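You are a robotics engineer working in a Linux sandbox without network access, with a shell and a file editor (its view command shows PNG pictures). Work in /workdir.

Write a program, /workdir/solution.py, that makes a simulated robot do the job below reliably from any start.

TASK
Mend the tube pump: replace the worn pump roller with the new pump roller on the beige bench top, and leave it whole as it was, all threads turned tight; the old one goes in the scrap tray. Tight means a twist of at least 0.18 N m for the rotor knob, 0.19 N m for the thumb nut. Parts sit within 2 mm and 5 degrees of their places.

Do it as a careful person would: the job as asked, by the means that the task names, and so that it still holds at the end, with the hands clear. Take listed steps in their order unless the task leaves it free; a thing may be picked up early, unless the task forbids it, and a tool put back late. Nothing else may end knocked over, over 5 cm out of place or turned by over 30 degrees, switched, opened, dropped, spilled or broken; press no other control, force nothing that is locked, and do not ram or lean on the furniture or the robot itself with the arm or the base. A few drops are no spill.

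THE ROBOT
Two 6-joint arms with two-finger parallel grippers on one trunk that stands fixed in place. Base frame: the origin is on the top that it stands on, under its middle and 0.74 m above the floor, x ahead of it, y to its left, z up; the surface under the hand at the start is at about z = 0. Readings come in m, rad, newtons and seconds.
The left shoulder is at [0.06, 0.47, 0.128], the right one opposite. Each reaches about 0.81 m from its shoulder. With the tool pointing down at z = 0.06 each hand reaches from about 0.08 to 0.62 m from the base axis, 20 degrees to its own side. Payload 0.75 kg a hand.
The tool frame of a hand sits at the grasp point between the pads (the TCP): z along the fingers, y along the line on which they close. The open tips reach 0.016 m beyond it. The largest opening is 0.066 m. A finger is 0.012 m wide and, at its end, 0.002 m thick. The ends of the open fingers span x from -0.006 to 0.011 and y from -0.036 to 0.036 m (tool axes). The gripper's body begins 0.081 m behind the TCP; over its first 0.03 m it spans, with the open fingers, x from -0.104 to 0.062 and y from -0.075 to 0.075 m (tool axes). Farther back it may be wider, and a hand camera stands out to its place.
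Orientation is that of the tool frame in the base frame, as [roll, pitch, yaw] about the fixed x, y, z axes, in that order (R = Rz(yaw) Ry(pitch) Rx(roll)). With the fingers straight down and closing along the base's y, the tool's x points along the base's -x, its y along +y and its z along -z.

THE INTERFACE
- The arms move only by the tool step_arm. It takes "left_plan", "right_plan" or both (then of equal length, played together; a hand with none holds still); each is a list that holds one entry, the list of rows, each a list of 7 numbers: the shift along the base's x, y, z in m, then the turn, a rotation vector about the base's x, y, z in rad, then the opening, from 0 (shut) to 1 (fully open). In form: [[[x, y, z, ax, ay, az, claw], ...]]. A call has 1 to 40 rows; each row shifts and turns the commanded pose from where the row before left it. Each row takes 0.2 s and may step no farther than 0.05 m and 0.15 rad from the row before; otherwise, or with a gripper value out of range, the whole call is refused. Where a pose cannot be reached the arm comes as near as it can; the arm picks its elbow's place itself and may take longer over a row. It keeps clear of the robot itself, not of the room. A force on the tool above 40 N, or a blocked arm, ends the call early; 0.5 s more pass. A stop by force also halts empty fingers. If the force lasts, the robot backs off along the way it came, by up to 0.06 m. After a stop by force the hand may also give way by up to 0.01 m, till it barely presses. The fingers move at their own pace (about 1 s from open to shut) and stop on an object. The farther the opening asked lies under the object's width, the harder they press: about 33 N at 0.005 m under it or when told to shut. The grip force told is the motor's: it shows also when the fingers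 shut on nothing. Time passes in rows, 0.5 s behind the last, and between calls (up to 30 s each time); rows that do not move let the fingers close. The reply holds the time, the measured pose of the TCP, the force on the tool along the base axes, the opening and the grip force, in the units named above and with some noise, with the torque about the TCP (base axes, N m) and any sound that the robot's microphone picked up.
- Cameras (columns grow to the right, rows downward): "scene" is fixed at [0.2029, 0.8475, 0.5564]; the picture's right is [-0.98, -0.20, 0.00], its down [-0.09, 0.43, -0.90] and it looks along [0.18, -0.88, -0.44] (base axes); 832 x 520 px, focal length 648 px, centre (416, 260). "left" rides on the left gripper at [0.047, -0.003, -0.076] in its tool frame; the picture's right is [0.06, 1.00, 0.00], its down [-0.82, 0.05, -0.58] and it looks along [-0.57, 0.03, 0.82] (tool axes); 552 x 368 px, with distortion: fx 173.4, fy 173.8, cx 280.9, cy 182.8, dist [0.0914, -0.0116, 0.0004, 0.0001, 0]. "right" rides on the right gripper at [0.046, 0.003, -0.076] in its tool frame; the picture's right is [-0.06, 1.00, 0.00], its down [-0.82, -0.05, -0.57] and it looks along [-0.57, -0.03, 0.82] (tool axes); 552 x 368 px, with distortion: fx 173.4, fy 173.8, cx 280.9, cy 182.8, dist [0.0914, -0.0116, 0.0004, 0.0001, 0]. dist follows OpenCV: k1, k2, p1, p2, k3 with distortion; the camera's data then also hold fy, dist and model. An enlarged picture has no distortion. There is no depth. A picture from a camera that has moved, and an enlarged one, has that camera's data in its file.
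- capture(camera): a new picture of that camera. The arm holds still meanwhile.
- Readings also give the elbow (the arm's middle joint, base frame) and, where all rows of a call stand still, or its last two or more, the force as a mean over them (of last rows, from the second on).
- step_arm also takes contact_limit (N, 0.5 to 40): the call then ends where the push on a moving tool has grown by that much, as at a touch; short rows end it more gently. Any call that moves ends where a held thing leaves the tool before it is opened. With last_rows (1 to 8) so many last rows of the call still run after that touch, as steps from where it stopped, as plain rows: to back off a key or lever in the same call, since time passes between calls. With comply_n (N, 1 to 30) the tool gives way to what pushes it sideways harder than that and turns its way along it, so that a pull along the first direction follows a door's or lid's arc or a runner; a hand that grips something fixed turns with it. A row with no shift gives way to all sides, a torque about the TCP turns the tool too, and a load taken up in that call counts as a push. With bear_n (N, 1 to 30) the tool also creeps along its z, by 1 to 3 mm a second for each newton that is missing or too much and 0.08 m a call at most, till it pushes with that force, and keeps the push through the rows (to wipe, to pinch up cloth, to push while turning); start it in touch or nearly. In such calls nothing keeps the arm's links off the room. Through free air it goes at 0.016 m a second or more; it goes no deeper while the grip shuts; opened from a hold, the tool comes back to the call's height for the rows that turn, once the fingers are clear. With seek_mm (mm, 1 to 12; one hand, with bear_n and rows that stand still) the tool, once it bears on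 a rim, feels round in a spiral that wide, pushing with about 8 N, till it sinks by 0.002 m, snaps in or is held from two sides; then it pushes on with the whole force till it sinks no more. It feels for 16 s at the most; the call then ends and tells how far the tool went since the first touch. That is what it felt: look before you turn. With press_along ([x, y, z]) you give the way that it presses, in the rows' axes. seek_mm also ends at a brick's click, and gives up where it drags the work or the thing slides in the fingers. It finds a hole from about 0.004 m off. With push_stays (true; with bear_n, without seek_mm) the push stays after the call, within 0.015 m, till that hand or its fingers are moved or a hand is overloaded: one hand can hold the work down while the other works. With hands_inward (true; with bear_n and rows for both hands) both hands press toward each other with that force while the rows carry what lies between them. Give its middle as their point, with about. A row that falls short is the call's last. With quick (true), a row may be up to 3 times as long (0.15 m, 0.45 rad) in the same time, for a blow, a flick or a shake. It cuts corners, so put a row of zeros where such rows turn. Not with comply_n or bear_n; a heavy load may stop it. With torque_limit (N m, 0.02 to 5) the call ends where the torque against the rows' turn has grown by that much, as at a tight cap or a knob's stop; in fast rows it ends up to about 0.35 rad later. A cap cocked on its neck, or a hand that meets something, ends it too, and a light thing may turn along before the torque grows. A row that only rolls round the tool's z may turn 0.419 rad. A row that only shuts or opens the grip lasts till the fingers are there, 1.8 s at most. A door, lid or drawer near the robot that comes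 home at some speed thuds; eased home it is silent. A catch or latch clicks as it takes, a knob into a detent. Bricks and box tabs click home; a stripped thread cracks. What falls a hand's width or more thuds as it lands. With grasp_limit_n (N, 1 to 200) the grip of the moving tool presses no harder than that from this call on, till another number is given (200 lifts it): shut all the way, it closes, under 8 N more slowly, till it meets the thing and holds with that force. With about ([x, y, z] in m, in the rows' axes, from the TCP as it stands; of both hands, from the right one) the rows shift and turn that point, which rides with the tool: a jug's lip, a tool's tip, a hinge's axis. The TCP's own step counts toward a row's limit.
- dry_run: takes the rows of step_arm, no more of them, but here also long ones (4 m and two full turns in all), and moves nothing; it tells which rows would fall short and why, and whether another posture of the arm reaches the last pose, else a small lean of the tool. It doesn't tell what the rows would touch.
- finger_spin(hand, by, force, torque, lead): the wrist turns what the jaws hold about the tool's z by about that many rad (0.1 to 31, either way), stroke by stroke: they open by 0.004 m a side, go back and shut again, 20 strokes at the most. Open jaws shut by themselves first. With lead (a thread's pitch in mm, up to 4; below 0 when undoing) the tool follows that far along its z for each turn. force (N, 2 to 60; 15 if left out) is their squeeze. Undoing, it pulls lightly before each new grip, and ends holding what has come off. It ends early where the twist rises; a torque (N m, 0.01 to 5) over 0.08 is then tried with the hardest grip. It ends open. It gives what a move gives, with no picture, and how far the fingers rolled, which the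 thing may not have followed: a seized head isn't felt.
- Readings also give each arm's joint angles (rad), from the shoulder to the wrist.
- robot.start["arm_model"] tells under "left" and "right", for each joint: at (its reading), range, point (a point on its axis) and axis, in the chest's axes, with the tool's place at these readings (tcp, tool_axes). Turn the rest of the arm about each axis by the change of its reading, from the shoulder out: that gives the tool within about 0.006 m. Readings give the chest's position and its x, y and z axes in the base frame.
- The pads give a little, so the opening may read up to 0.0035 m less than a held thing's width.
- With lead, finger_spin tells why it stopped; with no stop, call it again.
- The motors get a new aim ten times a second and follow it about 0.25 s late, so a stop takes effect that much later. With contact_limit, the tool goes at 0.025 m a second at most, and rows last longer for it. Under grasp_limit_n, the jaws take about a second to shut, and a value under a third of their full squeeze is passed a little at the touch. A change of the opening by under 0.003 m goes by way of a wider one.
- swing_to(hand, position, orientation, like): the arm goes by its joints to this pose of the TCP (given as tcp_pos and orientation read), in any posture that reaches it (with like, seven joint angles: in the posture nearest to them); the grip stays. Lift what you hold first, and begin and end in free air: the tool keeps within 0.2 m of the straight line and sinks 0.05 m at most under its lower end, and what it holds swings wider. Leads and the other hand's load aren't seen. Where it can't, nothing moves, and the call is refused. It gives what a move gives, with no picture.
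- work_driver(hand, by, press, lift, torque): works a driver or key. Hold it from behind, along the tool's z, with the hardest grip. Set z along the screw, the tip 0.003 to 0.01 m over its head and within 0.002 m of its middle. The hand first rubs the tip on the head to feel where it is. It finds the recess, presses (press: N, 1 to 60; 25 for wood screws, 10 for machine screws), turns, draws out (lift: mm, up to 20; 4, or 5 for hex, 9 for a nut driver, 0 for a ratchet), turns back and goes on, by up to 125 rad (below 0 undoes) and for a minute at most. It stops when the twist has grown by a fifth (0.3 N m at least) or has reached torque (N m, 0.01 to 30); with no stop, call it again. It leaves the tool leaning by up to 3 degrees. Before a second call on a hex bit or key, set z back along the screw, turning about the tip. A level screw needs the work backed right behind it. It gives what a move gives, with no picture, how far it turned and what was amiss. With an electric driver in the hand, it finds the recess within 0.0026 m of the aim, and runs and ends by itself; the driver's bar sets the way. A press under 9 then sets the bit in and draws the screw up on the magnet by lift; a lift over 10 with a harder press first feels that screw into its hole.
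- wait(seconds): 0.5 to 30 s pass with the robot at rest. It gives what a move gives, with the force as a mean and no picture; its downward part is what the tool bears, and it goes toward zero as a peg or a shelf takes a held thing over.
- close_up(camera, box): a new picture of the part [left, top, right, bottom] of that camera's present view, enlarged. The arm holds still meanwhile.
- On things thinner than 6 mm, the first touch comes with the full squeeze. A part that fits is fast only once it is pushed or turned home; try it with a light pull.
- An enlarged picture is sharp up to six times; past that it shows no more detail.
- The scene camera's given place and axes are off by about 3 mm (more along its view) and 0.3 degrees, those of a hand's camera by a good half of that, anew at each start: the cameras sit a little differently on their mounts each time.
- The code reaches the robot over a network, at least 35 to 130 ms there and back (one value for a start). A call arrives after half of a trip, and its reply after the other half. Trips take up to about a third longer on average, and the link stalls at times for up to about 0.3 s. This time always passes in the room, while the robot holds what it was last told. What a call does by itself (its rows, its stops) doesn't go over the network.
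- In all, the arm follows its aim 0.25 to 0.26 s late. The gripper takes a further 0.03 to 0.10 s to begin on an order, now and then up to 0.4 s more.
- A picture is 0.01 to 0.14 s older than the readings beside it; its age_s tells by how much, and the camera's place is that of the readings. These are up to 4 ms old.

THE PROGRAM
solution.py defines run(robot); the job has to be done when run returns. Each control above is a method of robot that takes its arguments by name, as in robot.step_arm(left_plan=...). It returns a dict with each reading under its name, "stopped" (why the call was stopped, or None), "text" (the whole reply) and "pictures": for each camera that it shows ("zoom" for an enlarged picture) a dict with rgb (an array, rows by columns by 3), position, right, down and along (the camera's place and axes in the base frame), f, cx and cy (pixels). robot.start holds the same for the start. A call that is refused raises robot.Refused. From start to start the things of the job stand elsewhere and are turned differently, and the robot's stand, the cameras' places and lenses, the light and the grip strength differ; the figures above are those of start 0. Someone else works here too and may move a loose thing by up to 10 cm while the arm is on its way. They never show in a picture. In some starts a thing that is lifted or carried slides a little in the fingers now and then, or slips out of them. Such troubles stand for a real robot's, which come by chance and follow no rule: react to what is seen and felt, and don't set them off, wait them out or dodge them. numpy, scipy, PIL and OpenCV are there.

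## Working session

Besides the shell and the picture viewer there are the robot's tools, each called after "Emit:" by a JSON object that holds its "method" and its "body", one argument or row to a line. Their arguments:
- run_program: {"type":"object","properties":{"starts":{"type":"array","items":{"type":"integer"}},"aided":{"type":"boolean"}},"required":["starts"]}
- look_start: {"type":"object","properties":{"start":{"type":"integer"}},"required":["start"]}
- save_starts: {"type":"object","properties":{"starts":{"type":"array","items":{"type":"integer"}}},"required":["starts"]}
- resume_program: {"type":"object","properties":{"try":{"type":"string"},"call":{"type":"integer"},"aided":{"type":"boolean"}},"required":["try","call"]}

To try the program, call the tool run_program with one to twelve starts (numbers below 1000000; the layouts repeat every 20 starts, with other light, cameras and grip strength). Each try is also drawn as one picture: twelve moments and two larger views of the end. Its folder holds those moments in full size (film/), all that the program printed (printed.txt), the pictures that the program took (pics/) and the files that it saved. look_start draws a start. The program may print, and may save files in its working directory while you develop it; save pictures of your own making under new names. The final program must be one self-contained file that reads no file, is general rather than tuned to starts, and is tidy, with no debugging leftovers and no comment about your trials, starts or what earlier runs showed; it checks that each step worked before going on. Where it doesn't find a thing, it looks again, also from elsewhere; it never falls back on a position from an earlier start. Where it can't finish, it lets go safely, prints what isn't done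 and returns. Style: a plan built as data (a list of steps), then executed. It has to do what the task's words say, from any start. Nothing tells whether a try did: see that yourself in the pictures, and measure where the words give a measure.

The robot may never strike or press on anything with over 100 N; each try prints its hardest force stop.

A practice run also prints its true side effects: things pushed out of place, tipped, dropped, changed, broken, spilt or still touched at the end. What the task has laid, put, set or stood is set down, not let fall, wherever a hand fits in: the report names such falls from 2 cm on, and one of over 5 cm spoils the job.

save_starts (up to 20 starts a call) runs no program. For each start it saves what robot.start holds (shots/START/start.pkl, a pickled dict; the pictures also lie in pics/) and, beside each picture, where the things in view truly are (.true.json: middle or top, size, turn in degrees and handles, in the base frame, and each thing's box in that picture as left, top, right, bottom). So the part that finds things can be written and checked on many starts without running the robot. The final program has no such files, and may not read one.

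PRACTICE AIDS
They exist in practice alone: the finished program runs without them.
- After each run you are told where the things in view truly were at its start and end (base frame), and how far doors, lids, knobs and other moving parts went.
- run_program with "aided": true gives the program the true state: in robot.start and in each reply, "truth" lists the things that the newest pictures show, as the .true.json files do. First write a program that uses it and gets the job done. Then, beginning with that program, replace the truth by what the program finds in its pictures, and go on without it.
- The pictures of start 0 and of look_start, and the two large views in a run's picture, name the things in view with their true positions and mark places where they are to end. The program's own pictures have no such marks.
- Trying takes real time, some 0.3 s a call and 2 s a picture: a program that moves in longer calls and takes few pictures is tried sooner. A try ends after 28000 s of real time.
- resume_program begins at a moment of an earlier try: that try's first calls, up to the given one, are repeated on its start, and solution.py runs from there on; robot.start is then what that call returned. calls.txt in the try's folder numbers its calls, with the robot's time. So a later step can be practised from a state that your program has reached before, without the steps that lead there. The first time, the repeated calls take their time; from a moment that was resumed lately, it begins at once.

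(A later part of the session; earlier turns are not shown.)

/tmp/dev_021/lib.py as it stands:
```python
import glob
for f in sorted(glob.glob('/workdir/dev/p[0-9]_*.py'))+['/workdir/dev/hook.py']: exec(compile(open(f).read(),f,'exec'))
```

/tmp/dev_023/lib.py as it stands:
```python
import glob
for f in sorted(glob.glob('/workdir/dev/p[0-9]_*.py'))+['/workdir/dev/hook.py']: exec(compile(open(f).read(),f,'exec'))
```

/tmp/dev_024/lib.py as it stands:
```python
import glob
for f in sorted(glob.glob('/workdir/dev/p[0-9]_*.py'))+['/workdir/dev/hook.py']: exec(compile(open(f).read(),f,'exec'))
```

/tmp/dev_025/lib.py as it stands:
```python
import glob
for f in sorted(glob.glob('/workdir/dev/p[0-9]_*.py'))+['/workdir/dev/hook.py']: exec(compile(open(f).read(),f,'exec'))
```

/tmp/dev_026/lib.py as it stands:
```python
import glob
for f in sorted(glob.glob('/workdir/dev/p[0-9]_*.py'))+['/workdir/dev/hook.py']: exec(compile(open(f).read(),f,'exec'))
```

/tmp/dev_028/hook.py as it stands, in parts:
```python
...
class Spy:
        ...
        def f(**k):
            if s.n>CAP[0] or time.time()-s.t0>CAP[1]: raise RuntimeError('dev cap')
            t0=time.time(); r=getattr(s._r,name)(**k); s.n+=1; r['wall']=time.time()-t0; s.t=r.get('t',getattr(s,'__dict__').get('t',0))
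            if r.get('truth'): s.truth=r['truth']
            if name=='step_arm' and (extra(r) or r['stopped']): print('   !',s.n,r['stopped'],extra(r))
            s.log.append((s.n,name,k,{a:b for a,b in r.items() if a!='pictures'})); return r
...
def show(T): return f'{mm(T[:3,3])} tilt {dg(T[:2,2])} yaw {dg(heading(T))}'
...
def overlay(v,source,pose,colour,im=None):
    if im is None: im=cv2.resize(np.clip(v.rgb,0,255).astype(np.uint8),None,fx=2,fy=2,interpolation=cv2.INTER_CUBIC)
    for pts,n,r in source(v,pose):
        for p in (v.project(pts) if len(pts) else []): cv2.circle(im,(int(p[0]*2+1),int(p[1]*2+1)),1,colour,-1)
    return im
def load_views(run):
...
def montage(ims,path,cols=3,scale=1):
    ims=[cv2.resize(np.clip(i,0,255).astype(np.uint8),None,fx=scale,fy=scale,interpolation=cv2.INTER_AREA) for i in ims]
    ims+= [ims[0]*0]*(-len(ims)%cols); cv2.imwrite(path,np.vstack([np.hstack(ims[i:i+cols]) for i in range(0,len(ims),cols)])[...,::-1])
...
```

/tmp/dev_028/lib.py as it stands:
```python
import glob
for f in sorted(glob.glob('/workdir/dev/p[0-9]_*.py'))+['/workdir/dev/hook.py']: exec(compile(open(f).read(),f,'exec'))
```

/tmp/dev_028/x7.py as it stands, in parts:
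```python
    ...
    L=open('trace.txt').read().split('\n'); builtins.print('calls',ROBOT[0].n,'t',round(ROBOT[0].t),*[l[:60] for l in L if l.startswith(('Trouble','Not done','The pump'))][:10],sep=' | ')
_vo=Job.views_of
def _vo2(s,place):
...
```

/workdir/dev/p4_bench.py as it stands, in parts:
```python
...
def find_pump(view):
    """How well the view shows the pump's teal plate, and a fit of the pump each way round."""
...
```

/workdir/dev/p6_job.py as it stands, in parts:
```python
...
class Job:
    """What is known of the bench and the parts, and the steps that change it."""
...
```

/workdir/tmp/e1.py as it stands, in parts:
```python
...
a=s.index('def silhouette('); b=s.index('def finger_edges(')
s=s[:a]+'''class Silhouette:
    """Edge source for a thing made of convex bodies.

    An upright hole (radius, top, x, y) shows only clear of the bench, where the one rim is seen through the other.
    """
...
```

Emit:
{"method": "run_program", "body": {
  "starts": [240,241,242,243,244,245,246,247,248,249,251,253],
  "aided": true
}}

```text
start 240: the program ran to its end; ended at 822 s after 530 calls; force stops 0; side effects: none; picture: runs/029_start240/film.png
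truly, at the start (base frame, m): pump roller middle [0.416, -0.091, 0.011], turned 25.0 degrees; pump roller middle [0.329, 0.034, 0.087], turned -90.0 degrees; rotor disc middle [0.32, 0.05, 0.105], turned -90.0 degrees; pump guard middle [0.32, 0.05, 0.124], turned -90.0 degrees; rotor knob middle [0.32, 0.05, 0.122], turned -90.0 degrees; thumb nut middle [0.32, 0.1, 0.134], turned -90.0 degrees; thumb nut middle [0.32, 0.0, 0.134], turned -90.0 degrees; worn pump roller middle [0.302, 0.05, 0.087], turned -90.0 degrees; pump scrap top [0.279, -0.145, 0.004], turned -84.0 degrees; scrap tray middle [0.279, -0.145, 0.014], turned -84.0 degrees; pump drive middle [0.32, 0.05, 0.06], turned -90.0 degrees; leaflet middle [0.529, 0.193, 0.133], turned -99.0 degrees; pinion middle [0.28, -0.41, 0.011], turned -88.0 degrees
truly, at the end (base frame, m): 
y", line 1883, in _vo2
    n=len(VIEWS); vs=_vo(s,place)
                     ~~~^^^^^^^^^
  File "solution.py", line 1883, in _vo2
    n=len(VIEWS); vs=_vo(s,place)
                     ~~~^^^^^^^^^
  File "solution.py", line 1883, in _vo2
    n=len(VIEWS); vs=_vo(s,place)
                     ~~~^^^^^^^^^
  [Previous line repeated 978 more times]
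RecursionError: maximum recursion depth exceeded

calls | 530 | t | 822 | Trouble: staged drop of the guard | Trouble: staged drop of the knob | Trouble: staged drop of the disc | Trouble: the disc is not between the fingers

start 241: the program ran to its end; ended at 546 s after 352 calls; force stops 0; side effects: none; picture: runs/029_start241/film.png
truly, at the start (base frame, m): pump roller middle [0.237, 0.035, 0.011], turned -130.0 degrees; pump roller middle [0.379, -0.016, 0.087], turned -90.0 degrees; rotor disc middle [0.37, 0.0, 0.105], turned -90.0 degrees; pump guard middle [0.37, 0.0, 0.124], turned -90.0 degrees; rotor knob middle [0.37, 0.0, 0.122], turned -90.0 degrees; thumb nut middle [0.37, 0.05, 0.134], turned -90.0 degrees; thumb nut middle [0.37, -0.05, 0.134], turned -90.0 degrees; worn pump roller middle [0.351, 0.0, 0.087], turned -90.0 degrees; pump scrap top [0.314, -0.197, 0.004], turned -128.0 degrees; pump drive middle [0.37, 0.0, 0.06], turned -90.0 degrees; scrap tray middle [0.314, -0.197, 0.014], turned -128.0 degrees; leaflet middle [0.568, 0.123, 0.133], turned -95.0 degrees; pinion middle [0.33, -0.46, 0.011], turned -88.0 degrees
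truly, at the end (base frame, m): pump roller middle [0.237, 0.035, 0.011], turned -130.0 degrees; pump roller middle [0.379, -0.017, 0.087], turned -90.0 degrees; rotor disc middle [0.37, -0.001, 0.105], turned -91.0 degrees; pump guard middle [0.505, -0.225, 0.017], turned -63.0 degrees; rotor knob middle [0.349, -0.006, 0.114], turned 26.0 degrees; thumb nut middle [0.326, 0.145, 0.022], turned -121.0 degrees; thumb nut middle [0.235, -0.094, 0.022], turned -122.0 degrees; worn pump roller middle [0.351, 0.0, 0.087], turned -90.0 degrees; pump scrap top [0.314, -0.197, 0.004], turned -128.0 degrees; scrap tray middle [0.314, -0.197, 0.014], turned -128.0 degrees; pump drive middle [0.37, -0.001, 0.06], turned -90.0 degrees
y", line 1883, in _vo2
    n=len(VIEWS); vs=_vo(s,place)
                     ~~~^^^^^^^^^
  File "solution.py", line 1883, in _vo2
    n=len(VIEWS); vs=_vo(s,place)
                     ~~~^^^^^^^^^
  File "solution.py", line 1883, in _vo2
    n=len(VIEWS); vs=_vo(s,place)
                     ~~~^^^^^^^^^
  [Previous line repeated 978 more times]
RecursionError: maximum recursion depth exceeded

calls | 352 | t | 546 | Trouble: the pump was not found | Trouble: staged drop of the knob

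start 242: the program ran to its end; ended at 578 s after 372 calls; force stops 0; side effects: none; picture: runs/029_start242/film.png
truly, at the start (base frame, m): pump roller middle [0.235, 0.22, 0.011], turned 25.0 degrees; pump roller middle [0.279, 0.016, 0.087], turned -90.0 degrees; rotor disc middle [0.27, 0.0, 0.105], turned -90.0 degrees; pump guard middle [0.27, 0.0, 0.124], turned -90.0 degrees; rotor knob middle [0.27, 0.0, 0.122], turned -90.0 degrees; thumb nut middle [0.27, 0.05, 0.134], turned -90.0 degrees; thumb nut middle [0.27, -0.05, 0.134], turned -90.0 degrees; worn pump roller middle [0.251, 0.0, 0.087], turned -90.0 degrees; pump scrap top [0.383, -0.194, 0.004], turned -59.0 degrees; pump drive middle [0.27, 0.0, 0.06], turned -90.0 degrees; leaflet middle [0.492, 0.118, 0.133], turned -86.0 degrees; scrap tray middle [0.383, -0.194, 0.014], turned -59.0 degrees
truly, at the end (base frame, m): pump roller middle [0.235, 0.22, 0.011], turned 25.0 degrees; pump roller middle [0.279, -0.016, 0.087], turned -90.0 degrees; pump roller middle [0.279, 0.016, 0.087], turned -90.0 degrees; rotor disc middle [0.137, 0.106, 0.007], turned -158.0 degrees; pump guard middle [0.098, 0.219, 0.017], turned -169.0 degrees; rotor knob middle [0.142, -0.105, 0.01], turned -125.0 degrees; thumb nut middle [0.275, 0.143, 0.022], turned -129.0 degrees; thumb nut middle [0.247, -0.145, 0.022], turned -148.0 degrees; worn pump roller middle [0.232, -0.012, 0.081], turned 47.0 degrees; pump scrap top [0.383, -0.194, 0.004], turned -59.0 degrees; pump drive middle [0.27, 0.0, 0.06], turned -90.0 degrees; scrap tray middle [0.383, -0.194, 0.014], turned -59.0 degrees; leaflet middle [0.492, 0.118, 0.133], turned -86.0 degrees; pinion middle [0.23, -0.46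, 0.011], turned -88.0 degrees
y", line 1883, in _vo2
    n=len(VIEWS); vs=_vo(s,place)
                     ~~~^^^^^^^^^
  File "solution.py", line 1883, in _vo2
    n=len(VIEWS); vs=_vo(s,place)
                     ~~~^^^^^^^^^
  File "solution.py", line 1883, in _vo2
    n=len(VIEWS); vs=_vo(s,place)
                     ~~~^^^^^^^^^
  [Previous line repeated 978 more times]
RecursionError: maximum recursion depth exceeded

calls | 372 | t | 578 | Trouble: staged drop of the worn roller

start 243: the program ran to its end; ended at 397 s after 247 calls; force stops 0; side effects: none; picture: runs/029_start243/film.png
truly, at the start (base frame, m): pump roller middle [0.116, 0.02, 0.011], turned 171.0 degrees; pump roller middle [0.329, 0.034, 0.087], turned -90.0 degrees; pump roller middle [0.329, 0.066, 0.087], turned -90.0 degrees; rotor disc middle [0.32, 0.05, 0.105], turned -90.0 degrees; pump guard middle [0.32, 0.05, 0.124], turned -90.0 degrees; rotor knob middle [0.32, 0.05, 0.122], turned -90.0 degrees; thumb nut middle [0.32, 0.1, 0.134], turned -90.0 degrees; thumb nut middle [0.32, 0.0, 0.134], turned -90.0 degrees; worn pump roller middle [0.302, 0.05, 0.087], turned -90.0 degrees; pump scrap top [0.47, -0.157, 0.004], turned -75.0 degrees; pump drive middle [0.32, 0.05, 0.06], turned -90.0 degrees; leaflet middle [0.527, 0.187, 0.133], turned -83.0 degrees; scrap tray middle [0.47, -0.157, 0.014], turned -75.0 degrees; pinion middle [0.28, -0.41, 0.011], turned -88.0 degrees
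truly, at the end (base frame, m): pump roller middle [0.116, 0.02, 0.011], turned 171.0 degrees; pump roller middle [0.329, 0.065, 0.087], turned -91.0 degrees; rotor disc middle [0.32, 0.049, 0.105], turned -91.0 degrees; pump guard middle [0.321, 0.108, 0.105], turned -108.0 degrees; rotor knob middle [0.32, 0.049, 0.122], turned -91.0 degrees; thumb nut middle [0.181, 0.077, 0.022], turned -147.0 degrees; thumb nut middle [0.244, -0.092, 0.022], turned -135.0 degrees; worn pump roller middle [0.301, 0.049, 0.087], turned -91.0 degrees; pump scrap top [0.47, -0.157, 0.004], turned -75.0 degrees; pump drive middle [0.32, 0.049, 0.06], turned -91.0 degrees; pinion middle [0.28, -0.41, 0.011], turned -88.0 degrees; leaflet middle [0.527, 0.187, 0.133], turned -83.0 degrees; clamp finger middle [0.4, -0.45, 0.018], turned -96.0 degrees
y", line 1883, in _vo2
    n=len(VIEWS); vs=_vo(s,place)
                     ~~~^^^^^^^^^
  File "solution.py", line 1883, in _vo2
    n=len(VIEWS); vs=_vo(s,place)
                     ~~~^^^^^^^^^
  File "solution.py", line 1883, in _vo2
    n=len(VIEWS); vs=_vo(s,place)
                     ~~~^^^^^^^^^
  [Previous line repeated 978 more times]
RecursionError: maximum recursion depth exceeded

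calls | 247 | t | 397 | Trouble: staged drop of the guard

start 244: the program ran to its end; ended at 1239 s after 754 calls; force stops 0; side effects: none; picture: runs/029_start244/film.png
truly, at the start (base frame, m): pump roller middle [0.123, 0.098, 0.011], turned 138.0 degrees; pump roller middle [0.329, -0.016, 0.087], turned -90.0 degrees; rotor disc middle [0.32, 0.0, 0.105], turned -90.0 degrees; pump guard middle [0.32, 0.0, 0.124], turned -90.0 degrees; rotor knob middle [0.32, 0.0, 0.122], turned -90.0 degrees; thumb nut middle [0.32, 0.05, 0.134], turned -90.0 degrees; thumb nut middle [0.32, -0.05, 0.134], turned -90.0 degrees; worn pump roller middle [0.301, 0.0, 0.087], turned -90.0 degrees; pump scrap top [0.243, -0.187, 0.004], turned -71.0 degrees; pump drive middle [0.32, 0.0, 0.06], turned -90.0 degrees; scrap tray middle [0.243, -0.187, 0.014], turned -71.0 degrees; leaflet middle [0.517, 0.004, 0.133], turned -90.0 degrees; pinion middle [0.28, -0.46, 0.011], turned -88.0 degrees; clamp finger middle [0.4, -0.5, 0.018], turned -96.0 degrees
truly, at the end (base frame, m): 
calls | 754 | t | 1238 | Trouble: the new roller is not where it was | Trouble: staged drop of the new roller | Trouble: staged drop of the disc | Trouble: the disc is not between the fingers | Trouble: the disc is not between the fingers | Trouble: the disc is not between the fingers | Trouble: the disc is not between the fingers | Not done: put on disc; put on knob; tighten knob; put on gua

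start 245: the program ran to its end; ended at 473 s after 303 calls; force stops 0; side effects: none; picture: runs/029_start245/film.png
truly, at the start (base frame, m): pump roller middle [0.285, 0.039, 0.011], turned 176.0 degrees; pump roller middle [0.209, 0.097, 0.087], turned -135.0 degrees; rotor disc middle [0.191, 0.092, 0.105], turned -135.0 degrees; pump guard middle [0.191, 0.092, 0.124], turned -135.0 degrees; rotor knob middle [0.191, 0.092, 0.122], turned -135.0 degrees; thumb nut middle [0.226, 0.127, 0.134], turned -135.0 degrees; thumb nut middle [0.156, 0.057, 0.134], turned -135.0 degrees; worn pump roller middle [0.178, 0.105, 0.087], turned -135.0 degrees; pump drive middle [0.191, 0.092, 0.06], turned -135.0 degrees; leaflet middle [0.43, -0.011, 0.133], turned -133.0 degrees; leaflet middle [0.577, -0.294, 0.133], turned 45.0 degrees; clamp finger middle [0.581, -0.595, 0.018], turned 45.0 degrees
truly, at the end (base frame, m): pump roller middle [0.285, 0.039, 0.011], turned 176.0 degrees; pump roller middle [0.208, 0.097, 0.087], turned -135.0 degrees; rotor disc middle [0.19, 0.093, 0.105], turned -135.0 degrees; pump guard middle [0.225, 0.308, 0.017], turned -157.0 degrees; rotor knob middle [0.19, 0.093, 0.128], turned -13.0 degrees; thumb nut middle [0.085, 0.189, 0.022], turned 164.0 degrees; thumb nut middle [0.297, 0.19, 0.022], turned 150.0 degrees; worn pump roller middle [0.177, 0.106, 0.087], turned -135.0 degrees; pump drive middle [0.19, 0.093, 0.06], turned -135.0 degrees; leaflet middle [0.43, -0.011, 0.133], turned -133.0 degrees; scrap tray middle [0.026, -0.132, 0.014], turned -143.0 degrees; clamp finger middle [-0.106, -0.318, 0.018], turned -141.0 degrees
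y", line 1883, in _vo2
    n=len(VIEWS); vs=_vo(s,place)
                     ~~~^^^^^^^^^
  File "solution.py", line 1883, in _vo2
    n=len(VIEWS); vs=_vo(s,place)
                     ~~~^^^^^^^^^
  File "solution.py", line 1883, in _vo2
    n=len(VIEWS); vs=_vo(s,place)
                     ~~~^^^^^^^^^
  [Previous line repeated 978 more times]
RecursionError: maximum recursion depth exceeded

calls | 303 | t | 472 | Trouble: staged drop of the knob

start 246: the program ran to its end; ended at 492 s after 305 calls; force stops 0; side effects: none; picture: runs/029_start246/film.png
truly, at the start (base frame, m): pump roller middle [0.336, 0.129, 0.011], turned -48.0 degrees; pump roller middle [0.379, -0.016, 0.087], turned -90.0 degrees; pump roller middle [0.379, 0.016, 0.087], turned -90.0 degrees; rotor disc middle [0.37, 0.0, 0.105], turned -90.0 degrees; pump guard middle [0.37, 0.0, 0.124], turned -90.0 degrees; rotor knob middle [0.37, 0.0, 0.122], turned -90.0 degrees; thumb nut middle [0.37, 0.05, 0.134], turned -90.0 degrees; thumb nut middle [0.37, -0.05, 0.134], turned -90.0 degrees; worn pump roller middle [0.351, 0.0, 0.087], turned -90.0 degrees; pump scrap top [0.328, -0.194, 0.004], turned -95.0 degrees; pump drive middle [0.37, 0.0, 0.06], turned -90.0 degrees; scrap tray middle [0.328, -0.194, 0.014], turned -95.0 degrees; leaflet middle [0.6, 0.02, 0.133], turned -85.0 degrees; pinion middle [0.33, -0.46, 0.011], turned -88.0 degrees
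truly, at the end (base frame, m): pump roller middle [0.336, 0.129, 0.011], turned -48.0 degrees; pump roller middle [0.379, 0.016, 0.087], turned -90.0 degrees; rotor disc middle [0.37, 0.0, 0.105], turned -90.0 degrees; pump guard middle [0.368, 0.059, 0.105], turned -103.0 degrees; rotor knob middle [0.37, 0.0, 0.122], turned -90.0 degrees; thumb nut middle [0.231, 0.089, 0.022], turned -143.0 degrees; thumb nut middle [0.231, -0.089, 0.022], turned -122.0 degrees; worn pump roller middle [0.352, 0.0, 0.087], turned -90.0 degrees; pump scrap top [0.328, -0.194, 0.004], turned -95.0 degrees; leaflet middle [0.6, 0.02, 0.133], turned -85.0 degrees; pump drive middle [0.37, 0.0, 0.06], turned -90.0 degrees; pinion middle [0.33, -0.46, 0.011], turned -88.0 degrees; scrap tray middle [0.328, -0.194, 0.014], turned -95.0 degrees; clamp finger middle [0.45, -0.5, 0.018], turned -96.0 degrees
y", line 1883, in _vo2
    n=len(VIEWS); vs=_vo(s,place)
                     ~~~^^^^^^^^^
  File "solution.py", line 1883, in _vo2
    n=len(VIEWS); vs=_vo(s,place)
                     ~~~^^^^^^^^^
  File "solution.py", line 1883, in _vo2
    n=len(VIEWS); vs=_vo(s,place)
                     ~~~^^^^^^^^^
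  [Previous line repeated 978 more times]
RecursionError: maximum recursion depth exceeded

calls | 305 | t | 492 | Trouble: staged drop of the guard | Trouble: the hand has strayed from the knob

start 247: the program ran to its end; ended at 431 s after 271 calls; force stops 0; side effects: none; picture: runs/029_start247/film.png
truly, at the start (base frame, m): pump roller middle [0.328, -0.094, 0.011], turned 26.0 degrees; pump roller middle [0.329, 0.066, 0.087], turned -90.0 degrees; rotor disc middle [0.32, 0.05, 0.105], turned -90.0 degrees; pump guard middle [0.32, 0.05, 0.124], turned -90.0 degrees; rotor knob middle [0.32, 0.05, 0.122], turned -90.0 degrees; thumb nut middle [0.32, 0.1, 0.134], turned -90.0 degrees; thumb nut middle [0.32, 0.0, 0.134], turned -90.0 degrees; worn pump roller middle [0.302, 0.05, 0.087], turned -90.0 degrees; pump scrap top [0.364, -0.204, 0.004], turned -108.0 degrees; pump drive middle [0.32, 0.05, 0.06], turned -90.0 degrees; scrap tray middle [0.364, -0.204, 0.014], turned -108.0 degrees; leaflet middle [0.552, 0.183, 0.133], turned -86.0 degrees; pinion middle [0.28, -0.41, 0.011], turned -88.0 degrees; clamp finger middle [0.4, -0.45, 0.018], turned -96.0 degrees
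truly, at the end (base frame, m): pump roller middle [0.323, -0.088, 0.011], turned 29.0 degrees; pump roller middle [0.33, 0.066, 0.087], turned -90.0 degrees; rotor disc middle [0.32, 0.05, 0.105], turned -90.0 degrees; pump guard middle [0.319, 0.109, 0.105], turned -73.0 degrees; rotor knob middle [0.32, 0.05, 0.122], turned -90.0 degrees; thumb nut middle [0.182, 0.073, 0.022], turned -157.0 degrees; thumb nut middle [0.353, -0.119, 0.011], turned 42.0 degrees; worn pump roller middle [0.302, 0.05, 0.087], turned -90.0 degrees; pump scrap top [0.364, -0.204, 0.004], turned -108.0 degrees; pump drive middle [0.32, 0.05, 0.06], turned -90.0 degrees; pinion middle [0.28, -0.41, 0.011], turned -88.0 degrees; leaflet middle [0.552, 0.183, 0.133], turned -86.0 degrees; clamp finger middle [0.4, -0.45, 0.018], turned -96.0 degrees; scrap tray middle [0.364, -0.204, 0.014], turned -108.0 degrees
y", line 1883, in _vo2
    n=len(VIEWS); vs=_vo(s,place)
                     ~~~^^^^^^^^^
  File "solution.py", line 1883, in _vo2
    n=len(VIEWS); vs=_vo(s,place)
                     ~~~^^^^^^^^^
  File "solution.py", line 1883, in _vo2
    n=len(VIEWS); vs=_vo(s,place)
                     ~~~^^^^^^^^^
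  [Previous line repeated 978 more times]
RecursionError: maximum recursion depth exceeded

calls | 271 | t | 431 | Trouble: staged drop of the right nut | Trouble: staged drop of the guard

start 248: the program ran to its end; ended at 526 s after 343 calls; force stops 0; side effects: none; picture: runs/029_start248/film.png
truly, at the start (base frame, m): pump roller middle [0.279, 0.242, 0.011], turned 77.0 degrees; pump roller middle [0.279, -0.016, 0.087], turned -90.0 degrees; rotor disc middle [0.27, 0.0, 0.105], turned -90.0 degrees; pump guard middle [0.27, 0.0, 0.124], turned -90.0 degrees; rotor knob middle [0.27, 0.0, 0.122], turned -90.0 degrees; thumb nut middle [0.27, 0.05, 0.134], turned -90.0 degrees; thumb nut middle [0.27, -0.05, 0.134], turned -90.0 degrees; worn pump roller middle [0.251, 0.0, 0.087], turned -90.0 degrees; pump scrap top [0.355, -0.248, 0.004], turned -87.0 degrees; pump drive middle [0.27, 0.0, 0.06], turned -90.0 degrees; leaflet middle [0.477, 0.07, 0.133], turned -93.0 degrees; scrap tray middle [0.355, -0.248, 0.014], turned -87.0 degrees; pinion middle [0.23, -0.46, 0.011], turned -88.0 degrees; clamp finger middle [0.35, -0.5, 0.018], turned -96.0 degrees
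truly, at the end (base frame, m): pump roller middle [0.279, 0.242, 0.011], turned 77.0 degrees; pump roller middle [0.281, -0.015, 0.087], turned -89.0 degrees; pump roller middle [0.28, 0.017, 0.087], turned -89.0 degrees; rotor disc middle [0.25, 0.031, 0.11], turned -97.0 degrees; pump guard middle [0.116, 0.197, 0.017], turned -161.0 degrees; rotor knob middle [0.142, 0.093, 0.01], turned -128.0 degrees; thumb nut middle [0.271, 0.15, 0.022], turned -127.0 degrees; thumb nut middle [0.251, -0.146, 0.022], turned -80.0 degrees; worn pump roller middle [0.253, 0.001, 0.087], turned -88.0 degrees; pump scrap top [0.355, -0.248, 0.004], turned -87.0 degrees; pump drive middle [0.271, 0.001, 0.06], turned -89.0 degrees; pinion middle [0.23, -0.46, 0.011], turned -88.0 degrees; leaflet middle [0.477, 0.07, 0.133], turned -93.0 degrees; scrap tray middle [0.355, -0.248, 0.014], turned -87.0 degrees; clamp finger middle [0.35, -0.5, 0.018], turned -96.0 degrees
y", line 1883, in _vo2
    n=len(VIEWS); vs=_vo(s,place)
                     ~~~^^^^^^^^^
  File "solution.py", line 1883, in _vo2
    n=len(VIEWS); vs=_vo(s,place)
                     ~~~^^^^^^^^^
  File "solution.py", line 1883, in _vo2
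    n=len(VIEWS); vs=_vo(s,place)
                     ~~~^^^^^^^^^
  [Previous line repeated 978 more times]
RecursionError: maximum recursion depth exceeded

calls | 343 | t | 526 | Trouble: staged drop of the disc

start 249: the program ran to its end; ended at 469 s after 289 calls; force stops 0; side effects: none; picture: runs/029_start249/film.png
truly, at the start (base frame, m): pump roller middle [0.213, 0.203, 0.011], turned -107.0 degrees; pump roller middle [0.329, 0.066, 0.087], turned -90.0 degrees; rotor disc middle [0.32, 0.05, 0.105], turned -90.0 degrees; pump guard middle [0.32, 0.05, 0.124], turned -90.0 degrees; rotor knob middle [0.32, 0.05, 0.122], turned -90.0 degrees; thumb nut middle [0.32, 0.1, 0.134], turned -90.0 degrees; thumb nut middle [0.32, 0.0, 0.134], turned -90.0 degrees; worn pump roller middle [0.302, 0.05, 0.087], turned -90.0 degrees; pump scrap top [0.462, -0.148, 0.004], turned -100.0 degrees; pump drive middle [0.32, 0.05, 0.06], turned -90.0 degrees; leaflet middle [0.549, 0.153, 0.133], turned -93.0 degrees; scrap tray middle [0.462, -0.148, 0.014], turned -100.0 degrees; pinion middle [0.28, -0.41, 0.011], turned -88.0 degrees
truly, at the end (base frame, m): pump roller middle [0.213, 0.203, 0.011], turned -107.0 degrees; pump roller middle [0.33, 0.065, 0.087], turned -91.0 degrees; rotor disc middle [0.321, 0.049, 0.105], turned -91.0 degrees; pump guard middle [0.321, 0.108, 0.105], turned -88.0 degrees; rotor knob middle [0.321, 0.049, 0.122], turned -91.0 degrees; thumb nut middle [0.175, 0.071, 0.022], turned -165.0 degrees; thumb nut middle [0.284, -0.047, 0.022], turned 40.0 degrees; worn pump roller middle [0.302, 0.049, 0.087], turned -91.0 degrees; pump scrap top [0.462, -0.148, 0.004], turned -100.0 degrees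; pump drive middle [0.321, 0.049, 0.06], turned -91.0 degrees; pinion middle [0.28, -0.41, 0.011], turned -88.0 degrees; leaflet middle [0.549, 0.153, 0.133], turned -93.0 degrees; clamp finger middle [0.4, -0.45, 0.018], turned -96.0 degrees
y", line 1883, in _vo2
    n=len(VIEWS); vs=_vo(s,place)
                     ~~~^^^^^^^^^
  File "solution.py", line 1883, in _vo2
    n=len(VIEWS); vs=_vo(s,place)
                     ~~~^^^^^^^^^
  File "solution.py", line 1883, in _vo2
    n=len(VIEWS); vs=_vo(s,place)
                     ~~~^^^^^^^^^
  [Previous line repeated 978 more times]
RecursionError: maximum recursion depth exceeded

calls | 289 | t | 469 | Trouble: staged drop of the right nut | Trouble: staged drop of the guard

start 251: the program ran to its end; ended at 398 s after 247 calls; force stops 0; side effects: none; picture: runs/029_start251/film.png
truly, at the start (base frame, m): pump roller middle [0.286, 0.18, 0.011], turned -93.0 degrees; pump roller middle [0.279, 0.034, 0.087], turned -90.0 degrees; rotor disc middle [0.27, 0.05, 0.105], turned -90.0 degrees; pump guard middle [0.27, 0.05, 0.124], turned -90.0 degrees; rotor knob middle [0.27, 0.05, 0.122], turned -90.0 degrees; thumb nut middle [0.27, 0.1, 0.134], turned -90.0 degrees; thumb nut middle [0.27, 0.0, 0.134], turned -90.0 degrees; worn pump roller middle [0.252, 0.05, 0.087], turned -90.0 degrees; pump scrap top [0.251, -0.214, 0.004], turned -117.0 degrees; leaflet middle [0.49, 0.164, 0.133], turned -90.0 degrees; pump drive middle [0.27, 0.05, 0.06], turned -90.0 degrees; scrap tray middle [0.251, -0.214, 0.014], turned -117.0 degrees; pinion middle [0.23, -0.41, 0.011], turned -88.0 degrees
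truly, at the end (base frame, m): pump roller middle [0.286, 0.18, 0.011], turned -93.0 degrees; pump roller middle [0.279, 0.034, 0.087], turned -90.0 degrees; pump roller middle [0.279, 0.066, 0.087], turned -90.0 degrees; rotor disc middle [0.27, 0.05, 0.105], turned -90.0 degrees; pump guard middle [0.27, 0.051, 0.124], turned -90.0 degrees; rotor knob middle [0.27, 0.05, 0.122], turned -90.0 degrees; thumb nut middle [0.135, 0.116, 0.022], turned -157.0 degrees; thumb nut middle [0.178, -0.091, 0.022], turned -131.0 degrees; worn pump roller middle [0.252, 0.05, 0.087], turned -90.0 degrees; pump scrap top [0.251, -0.214, 0.004], turned -117.0 degrees; pump drive middle [0.27, 0.05, 0.06], turned -90.0 degrees; pinion middle [0.23, -0.41, 0.011], turned -88.0 degrees; scrap tray middle [0.251, -0.214, 0.014], turned -117.0 degrees; leaflet middle [0.49, 0.164, 0.133], turned -90.0 degrees; clamp finger middle [0.35, -0.45, 0.018], turned -96.0 degrees
y", line 1883, in _vo2
    n=len(VIEWS); vs=_vo(s,place)
                     ~~~^^^^^^^^^
  File "solution.py", line 1883, in _vo2
    n=len(VIEWS); vs=_vo(s,place)
                     ~~~^^^^^^^^^
  File "solution.py", line 1883, in _vo2
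    n=len(VIEWS); vs=_vo(s,place)
                     ~~~^^^^^^^^^
  [Previous line repeated 978 more times]
RecursionError: maximum recursion depth exceeded

calls | 247 | t | 398 | Trouble: staged drop of the guard

start 253: the program ran to its end; ended at 1583 s after 1031 calls; force stops 0; side effects: none; picture: runs/029_start253/film.png
truly, at the start (base frame, m): pump roller middle [0.282, 0.227, 0.011], turned 60.0 degrees; pump roller middle [0.329, 0.066, 0.087], turned -90.0 degrees; rotor disc middle [0.32, 0.05, 0.105], turned -90.0 degrees; pump guard middle [0.32, 0.05, 0.124], turned -90.0 degrees; rotor knob middle [0.32, 0.05, 0.122], turned -90.0 degrees; thumb nut middle [0.32, 0.1, 0.134], turned -90.0 degrees; thumb nut middle [0.32, 0.0, 0.134], turned -90.0 degrees; worn pump roller middle [0.302, 0.05, 0.087], turned -90.0 degrees; pump scrap top [0.25, -0.159, 0.004], turned -90.0 degrees; pump drive middle [0.32, 0.05, 0.06], turned -90.0 degrees; scrap tray middle [0.25, -0.159, 0.014], turned -90.0 degrees; leaflet middle [0.551, 0.106, 0.133], turned -88.0 degrees
truly, at the end (base frame, m): pump roller middle [0.302, 0.05, 0.087], turned 106.0 degrees; pump roller middle [0.33, 0.034, 0.087], turned -90.0 degrees; pump roller middle [0.33, 0.066, 0.087], turned -90.0 degrees; rotor disc middle [0.32, 0.05, 0.105], turned -90.0 degrees; pump guard middle [0.32, 0.05, 0.124], turned -90.0 degrees; rotor knob middle [0.32, 0.05, 0.122], turned -154.0 degrees; thumb nut middle [0.32, 0.1, 0.134], turned 131.0 degrees; thumb nut middle [0.321, 0.0, 0.134], turned 29.0 degrees; worn pump roller middle [0.249, -0.161, 0.015], turned -121.0 degrees; pump scrap top [0.25, -0.159, 0.004], turned -90.0 degrees; pinion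 middle [0.28, -0.41, 0.011], turned -88.0 degrees; scrap tray middle [0.25, -0.159, 0.014], turned -90.0 degrees; clamp finger middle [0.4, -0.45, 0.018], turned -96.0 degrees; pump drive middle [0.32, 0.05, 0.06], turned -90.0 degrees
calls | 1031 | t | 1583 | Trouble: staged drop of the right nut | Trouble: staged drop of the guard | Trouble: staged drop of the knob | The pump is mended.
```

```bash
cd /workdir; python3 - <<'E'
s=open('dev/x7.py').read(); s=s[:s.index('_vo=Job.views_of')]; open('dev/x7.py','w').write(s)
E
head -12 runs/029_start241/trace.txt | cut -c1-200; echo; grep -n -A22 "DROP disc" runs/029_start244/trace.txt | cut -c1-170; grep -n -A26 "LANDED disc" runs/029_start244/trace.txt | tail -14| cut -c1-170
```

```text
===== look_round
      v0 calibrate_mount 0.94/90 moved [-0.5, 0.1, 1.5] [0.0, -0.0, -0.0]
      v5 calibrate_mount 0.93/89 moved [-0.0, -2.0, 2.8] [-0.0, -0.0, 0.0]
[0-31 t46] look_round() RAISED Trouble the pump was not found
Trouble: the pump was not found
[31-33 t49] free_hands() 
===== look_round
      v14 calibrate_mount 0.93/89 moved [0.0, -0.0, 0.0] [0.0, -0.0, -0.0]
      v19 calibrate_mount 0.91/87 moved [-0.0, -0.0, 0.0] [-0.0, -0.0, 0.0]
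      v28 fit_resting 0.87/34 moved [-1.9, -2.8, -0.1] [-0.0, 0.0, -0.0]
[65-66 t105] sight(left new roller) True F[-0.0, 2.0, -2.0] gap 65.9
[63-66 t105] find(new roller) 

379:DROP disc coming at [38.3, -43.8, 160.7]
380-[513-516 t799] insert(right disc) RAISED Trouble staged drop of the disc F[-2.0, -3.0, -1.0] gap 0.1
381-Trouble: staged drop of the disc
382-[516-519 t804] free_hands() 
383-STATE dropped2 call 519
384-===== look_round
385-LANDED disc [([-62.4, -149.0, 7.0], 180, 220)] views 137
386-STATE landed2 call 547
387-      v137 fit_resting 1.00/54 moved [3.0, 0.6, 0.2] [0.0, 0.0, -0.0]
388-[549-550 t857] sight(left left nut) True F[-2.0, 2.0, -2.0] gap 66.0
389-[547-550 t857] find(left nut) 
390-      v138 fit_resting 0.38/20 moved [-5.2, -1.9, -0.1] [0.0, -0.0, 0.0]
391-      v138 fit_resting 0.38/20 moved [-8.0, -0.0, -0.1] [0.0, -0.0, -0.0]
392-      v138 fit_resting 0.96/66 moved [1.8, 1.0, 0.1] [-0.0, -0.0, 5.6]
393-      v138 fit_resting 0.96/65 moved [1.8, 0.9, 0.1] [-0.0, 0.0, -24.0]
394-      v138 fit_resting 0.42/29 moved [2.1, -0.8, -0.1] [-0.0, 0.0, -42.7]
395-      v138 fit_resting 0.27/18 moved [-10.6, 10.8, 0.2] [-0.0, -0.0, 3.0]
396-      v138 fit_resting 0.34/24 moved [-0.6, 1.6, -0.1] [-0.0, -0.0, 24.5]
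397-      v138 fit_resting 0.35/25 moved [-0.5, 1.3, 0.0] [-0.0, -0.0, -0.5]
398-      v138 fit_resting 0.39/28 moved [-0.2, 1.0, 0.0] [0.0, -0.0, -1.2]
399-      v138 fit_resting 0.25/18 moved [-0.4, -1.0, 0.0] [-0.0, 0.0, -6.6]
400-      v138 fit_resting 0.29/21 moved [-0.9, -0.0, -0.0] [-0.0, 0.0, -30.3]
401-      v138 fit_resting 0.20/14 moved [-15.2, 10.5, 0.2] [-0.0, -0.0, -2.9]
398-      v138 fit_resting 0.39/28 moved [-0.2, 1.0, 0.0] [0.0, -0.0, -1.2]
399-      v138 fit_resting 0.25/18 moved [-0.4, -1.0, 0.0] [-0.0, 0.0, -6.6]
400-      v138 fit_resting 0.29/21 moved [-0.9, -0.0, -0.0] [-0.0, 0.0, -30.3]
401-      v138 fit_resting 0.20/14 moved [-15.2, 10.5, 0.2] [-0.0, -0.0, -2.9]
402-      v138 fit_resting 0.20/14 moved [2.7, 4.7, 0.2] [0.0, -0.0, 24.1]
403-      v138 fit_resting 0.96/66 moved [1.8, 1.0, 0.1] [-0.0, -0.1, 35.2]
404-      v138 fit_resting 0.31/16 moved [-8.5, -0.9, -0.0] [-0.0, -0.0, 0.1]
405-      v138 fit_resting 0.12/5 moved [-0.7, -1.2, -0.1] [0.0, -0.0, 0.0]
406-      v138 fit_resting 0.17/9 moved [-5.4, -2.2, -0.1] [-0.0, 0.0, -18.3]
407-      v138 fit_resting 0.19/11 moved [2.2, -3.9, -0.2] [-0.0, 0.0, -20.5]
408-      v138 fit_resting 0.18/7 moved [8.9, 1.9, -0.0] [-0.0, 0.0, -16.9]
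409-      v138 fit_resting 0.42/13 moved [-0.4, 9.2, 0.2] [-0.0, -0.0, -0.4]
410-      v138 fit_resting 0.08/4 moved [-8.6, 2.1, -0.0] [-0.0, -0.0, 13.2]
411-      v138 fit_resting 0.42/22 moved [-5.5, -0.9, -0.2] [-0.0, -0.0, 5.2]
```

```bash
cd /workdir; grep -A24 "LANDED guard" runs/029_start246/trace.txt | cut -c1-170; echo; grep  "LANDED\|DROP" runs/029_start2*/trace.txt | cut -c10-150; grep -B12 "Trouble: the disc is not" runs/029_start240/trace.txt | cut -c1-170
```

```text
LANDED guard [([-59.8, -1.5, 105.0], 49, -11)] views 57
STATE landed1 call 239
      v57 fit_resting 1.00/53 moved [-1.2, 0.4, 0.0] [0.0, -0.0, -0.0]
[241-242 t379] sight(left left nut) True F[0.0, 2.0, -2.0] gap 65.9
[239-242 t379] find(left nut) 
      v58 fit_resting 1.00/53 moved [2.3, -1.1, 0.2] [-0.1, 0.1, 0.0]
[244-245 t385] sight(right right nut) True F[-1.0, -1.0, -2.0] gap 65.9
[242-245 t385] find(right nut) 
      v59 fit_resting 0.49/61 moved [17.6, -20.8, 0.5] [0.1, 0.0, 5.2]
[247-248 t391] sight(left guard) False F[-3.0, 1.0, -2.0] gap 65.9
      v60 fit_resting 0.24/31 moved [-0.2, 9.8, 0.0] [-0.0, 0.0, 4.9]
[250-251 t397] sight(right guard) False F[-4.0, -2.0, -4.0] gap 65.9
      v61 fit_resting 0.14/18 moved [10.6, -8.4, 0.2] [0.0, 0.0, -11.3]
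      v61 fit_resting 0.44/28 moved [21.5, -0.6, 0.9] [-0.0, 0.1, -4.0]
      v61 fit_resting 0.06/5 moved [7.2, -1.9, 0.3] [-0.0, 0.1, 7.3]
      v61 fit_resting 0.22/14 moved [15.5, 3.6, 0.1] [-0.0, 0.1, 16.1]
      v61 fit_resting 0.57/43 moved [-0.3, 12.1, -0.6] [-0.2, 0.1, 24.8]
      v61 fit_resting 0.58/43 moved [-0.3, 11.7, -0.5] [-0.0, 0.0, 5.2]
      v61 fit_resting 0.51/38 moved [-0.1, 5.4, -0.2] [0.1, 0.1, -14.3]
      v61 fit_resting 0.19/11 moved [13.2, 1.5, 0.4] [0.0, 0.1, -6.9]
      v61 fit_resting 0.15/12 moved [-1.4, 1.4, -0.1] [-0.0, 0.0, -7.1]
      v61 fit_resting 0.41/26 moved [21.5, -1.5, 0.7] [-0.0, 0.1, 13.6]
[253-254 t403] sight(left guard) True F[-2.0, 2.0, -2.0] gap 65.9
[245-254 t403] find(guard) 
      v62 fit_resting 0.85/33 moved [-1.6, -0.0, -0.2] [-0.0, -0.0, -0.0]

start240/trace.txt:DROP guard leaving at [-38.4, -31.1, 187.3]
start240/trace.txt:LANDED guard [([-123.4, -153.7, 17.0], 0, 33)] views 55
start240/trace.txt:DROP knob leaving at [-60.7, -16.6, 166.4]
start240/trace.txt:LANDED knob [([-85.3, 24.9, 12.0], 47, 178)] views 80
start240/trace.txt:DROP disc leaving at [-95.6, -11.9, 170.1]
start240/trace.txt:LANDED disc [([-121.7, -49.7, 7.0], 180, 262)] views 100
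start241/trace.txt:DROP knob leaving at [20.7, -49.6, 173.5]
start241/trace.txt:LANDED knob [([5.7, -15.7, 114.0], 0, 116)] views 82
start242/trace.txt:DROP worn roller leaving at [35.9, 9.6, 167.4]
start242/trace.txt:LANDED worn roller [([12.2, -42.5, 81.0], 90, 135)] views 78
start243/trace.txt:DROP guard leaving at [-61.5, -5.3, 188.5]
start243/trace.txt:LANDED guard [([-61.1, -2.7, 105.0], 49, -19)] views 57
start244/trace.txt:DROP new roller coming at [-46.9, -45.6, 170.1]
start244/trace.txt:LANDED new roller [([-89.5, -169.7, 11.0], 180, 52), ([11.2, 3.7, 87.0], 0, -1), ([-20.8, 4.2, 87.0], 0, -1)] views 107
start244/trace.txt:DROP disc coming at [38.3, -43.8, 160.7]
start244/trace.txt:LANDED disc [([-62.4, -149.0, 7.0], 180, 220)] views 137
start245/trace.txt:DROP knob leaving at [-27.6, 11.6, 164.6]
start245/trace.txt:LANDED knob [([0.1, 0.1, 128.0], 0, 122)] views 66
start246/trace.txt:DROP guard leaving at [-55.2, -0.5, 170.1]
start246/trace.txt:LANDED guard [([-59.8, -1.5, 105.0], 49, -11)] views 57
start247/trace.txt:DROP right nut leaving at [88.1, -34.3, 196.3]
start247/trace.txt:LANDED right nut [([-26.4, -132.9, 22.0], 0, -68), ([168.8, 34.5, 11.0], 80, 131)] views 52
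start247/trace.txt:DROP guard leaving at [-54.9, 4.2, 175.6]
start247/trace.txt:LANDED guard [([-60.3, 5.0, 105.0], 49, 16)] views 69
start248/trace.txt:DROP disc leaving at [-55.0, -22.7, 163.1]
start248/trace.txt:LANDED disc [([-28.5, -23.6, 110.0], 47, -8)] views 73
start249/trace.txt:DROP right nut leaving at [120.5, -52.2, 198.4]
start249/trace.txt:LANDED right nut [([-20.4, -146.1, 22.0], 0, -72), ([92.5, -31.8, 22.0], 0, 133)] views 52
start249/trace.txt:DROP guard leaving at [-86.2, 5.6, 188.9]
start249/trace.txt:LANDED guard [([-64.3, -2.2, 105.0], 49, 5)] views 69
start251/trace.txt:DROP guard leaving at [-28.4, -9.4, 180.4]
start251/trace.txt:LANDED guard [([-5.0, -6.4, 124.0], 0, 0)] views 57
start253/trace.txt:DROP right nut leaving at [59.1, -53.5, 191.6]
start253/trace.txt:LANDED right nut [([-29.8, -136.9, 22.0], 0, -61), ([157.7, -7.2, 22.0], 180, 108)] views 52
start253/trace.txt:DROP guard leaving at [-42.4, -41.0, 188.1]
start253/trace.txt:LANDED guard [([-58.6, -116.7, 17.0], 0, -8)] views 69
start253/trace.txt:DROP knob leaving at [-34.0, 13.3, 157.3]
start253/trace.txt:LANDED knob [([-158.8, 36.8, 14.0], 90, 16)] views 93
      v119 fit_pump 0.72/246 moved [0.1, 0.0, 0.4] [0.1, 0.0, 0.0]
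      v119 is_home 0.67/37 moved [0.3, -0.3, 0.6] [-0.1, -0.0, 0.0]
[474-475 t723] is_home(right new roller) True F[-0.0, -1.0, 0.0] gap 28.7
STATE put_on_new_roller call 475
===== put_on disc
[475-475 t723] best_grip(disc) 0.2960 left [2.6, 1.5, 21.0] tilt [0.0, 0.0] yaw -150.0
[475-475 t723] best_grip(disc) 0.2960 left [2.6, 1.5, 21.0] tilt [0.0, 0.0] yaw -150.0
      v120 fit_resting 0.99/140 moved [-1.1, 0.2, 5.9] [-0.1, -0.0, -0.2]
[477-478 t737] sight(left disc) True F[-2.0, 2.0, 0.0] gap 41.7
      v121 fit_resting 0.99/148 moved [-0.6, -0.1, 0.5] [0.2, -0.0, 0.5]
[479-480 t738] sight(left disc) True F[1.0, -0.0, 1.0] gap 41.7
[475-484 t743] pick(disc) RAISED Trouble the disc is not between the fingers
Trouble: the disc is not between the fingers
```

```bash
cd /workdir; cat > tmp/t2.py <<'E'
exec(open('/workdir/dev/lib.py').read())
V=load_views('runs/029_start241'); ims=[]
for v in V[10:14]+V[24:28]:
    m,fits=find_pump(v); print(round(m,2),[(f.count,round(f.share,2)) for f in fits],show(fits[0].pose)); ims.append(overlay(v,pump_edges,max(fits,key=lambda f:f.count).pose,(255,0,0)))
for v in V[1:5]+V[6:10]:
    m,fits=find_pump(v); print(round(m,2),[(f.count,round(f.share,2)) for f in fits],show(fits[0].pose))
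montage(ims,'tmp/a.png',4,.4)
E
python3 tmp/t2.py
```

```text
0.41 [(156, 0.65), (222, 0.77)] [364.6, -11.0, 3.0] tilt [0.3, 2.1] yaw 90.6
0.46 [(152, 0.62), (204, 0.76)] [364.8, -9.0, 2.1] tilt [0.1, 2.1] yaw 90.6
0.42 [(180, 0.7), (247, 0.78)] [351.9, 7.8, 4.0] tilt [3.4, -2.7] yaw 90.2
0.36 [(20, 0.08), (30, 0.11)] [366.2, 9.2, -7.8] tilt [-0.2, -2.4] yaw 79.9
0.45 [(156, 0.71), (224, 0.84)] [365.2, -10.5, 3.0] tilt [0.1, 2.1] yaw 90.8
0.41 [(131, 0.6), (182, 0.73)] [364.7, -9.4, 3.2] tilt [0.0, 1.8] yaw 90.8
0.46 [(158, 0.68), (222, 0.79)] [350.8, 7.0, 2.0] tilt [3.6, -2.4] yaw 90.4
0.54 [(128, 0.6), (180, 0.74)] [352.8, 6.5, 1.8] tilt [3.5, -2.5] yaw 90.4
0.43 [(80, 0.67), (99, 0.77)] [346.9, 14.2, 11.9] tilt [2.2, -3.3] yaw 91.4
0.32 [(38, 0.81), (57, 0.79)] [345.1, 12.7, 8.3] tilt [1.0, -2.1] yaw 90.9
0.23 [(4, 0.11), (4, 0.11)] [315.6, -18.0, -2.9] tilt [-0.1, -0.1] yaw 14.8
0.23 [(11, 0.31), (10, 0.48)] [348.6, -15.5, -2.4] tilt [0.7, 0.3] yaw 0.1
0.55 [(70, 0.65), (85, 0.73)] [368.9, -14.4, 6.2] tilt [-0.3, 2.3] yaw 90.3
0.32 [(28, 0.76), (44, 0.73)] [365.9, -14.1, 6.1] tilt [-0.0, 2.1] yaw 90.5
0.26 [(4, 0.19), (4, 0.22)] [339.0, 9.9, 1.5] tilt [-0.1, -0.4] yaw 165.0
0.25 [(13, 0.5), (16, 0.7)] [355.8, -8.6, -0.3] tilt [1.3, -0.0] yaw 90.2
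```

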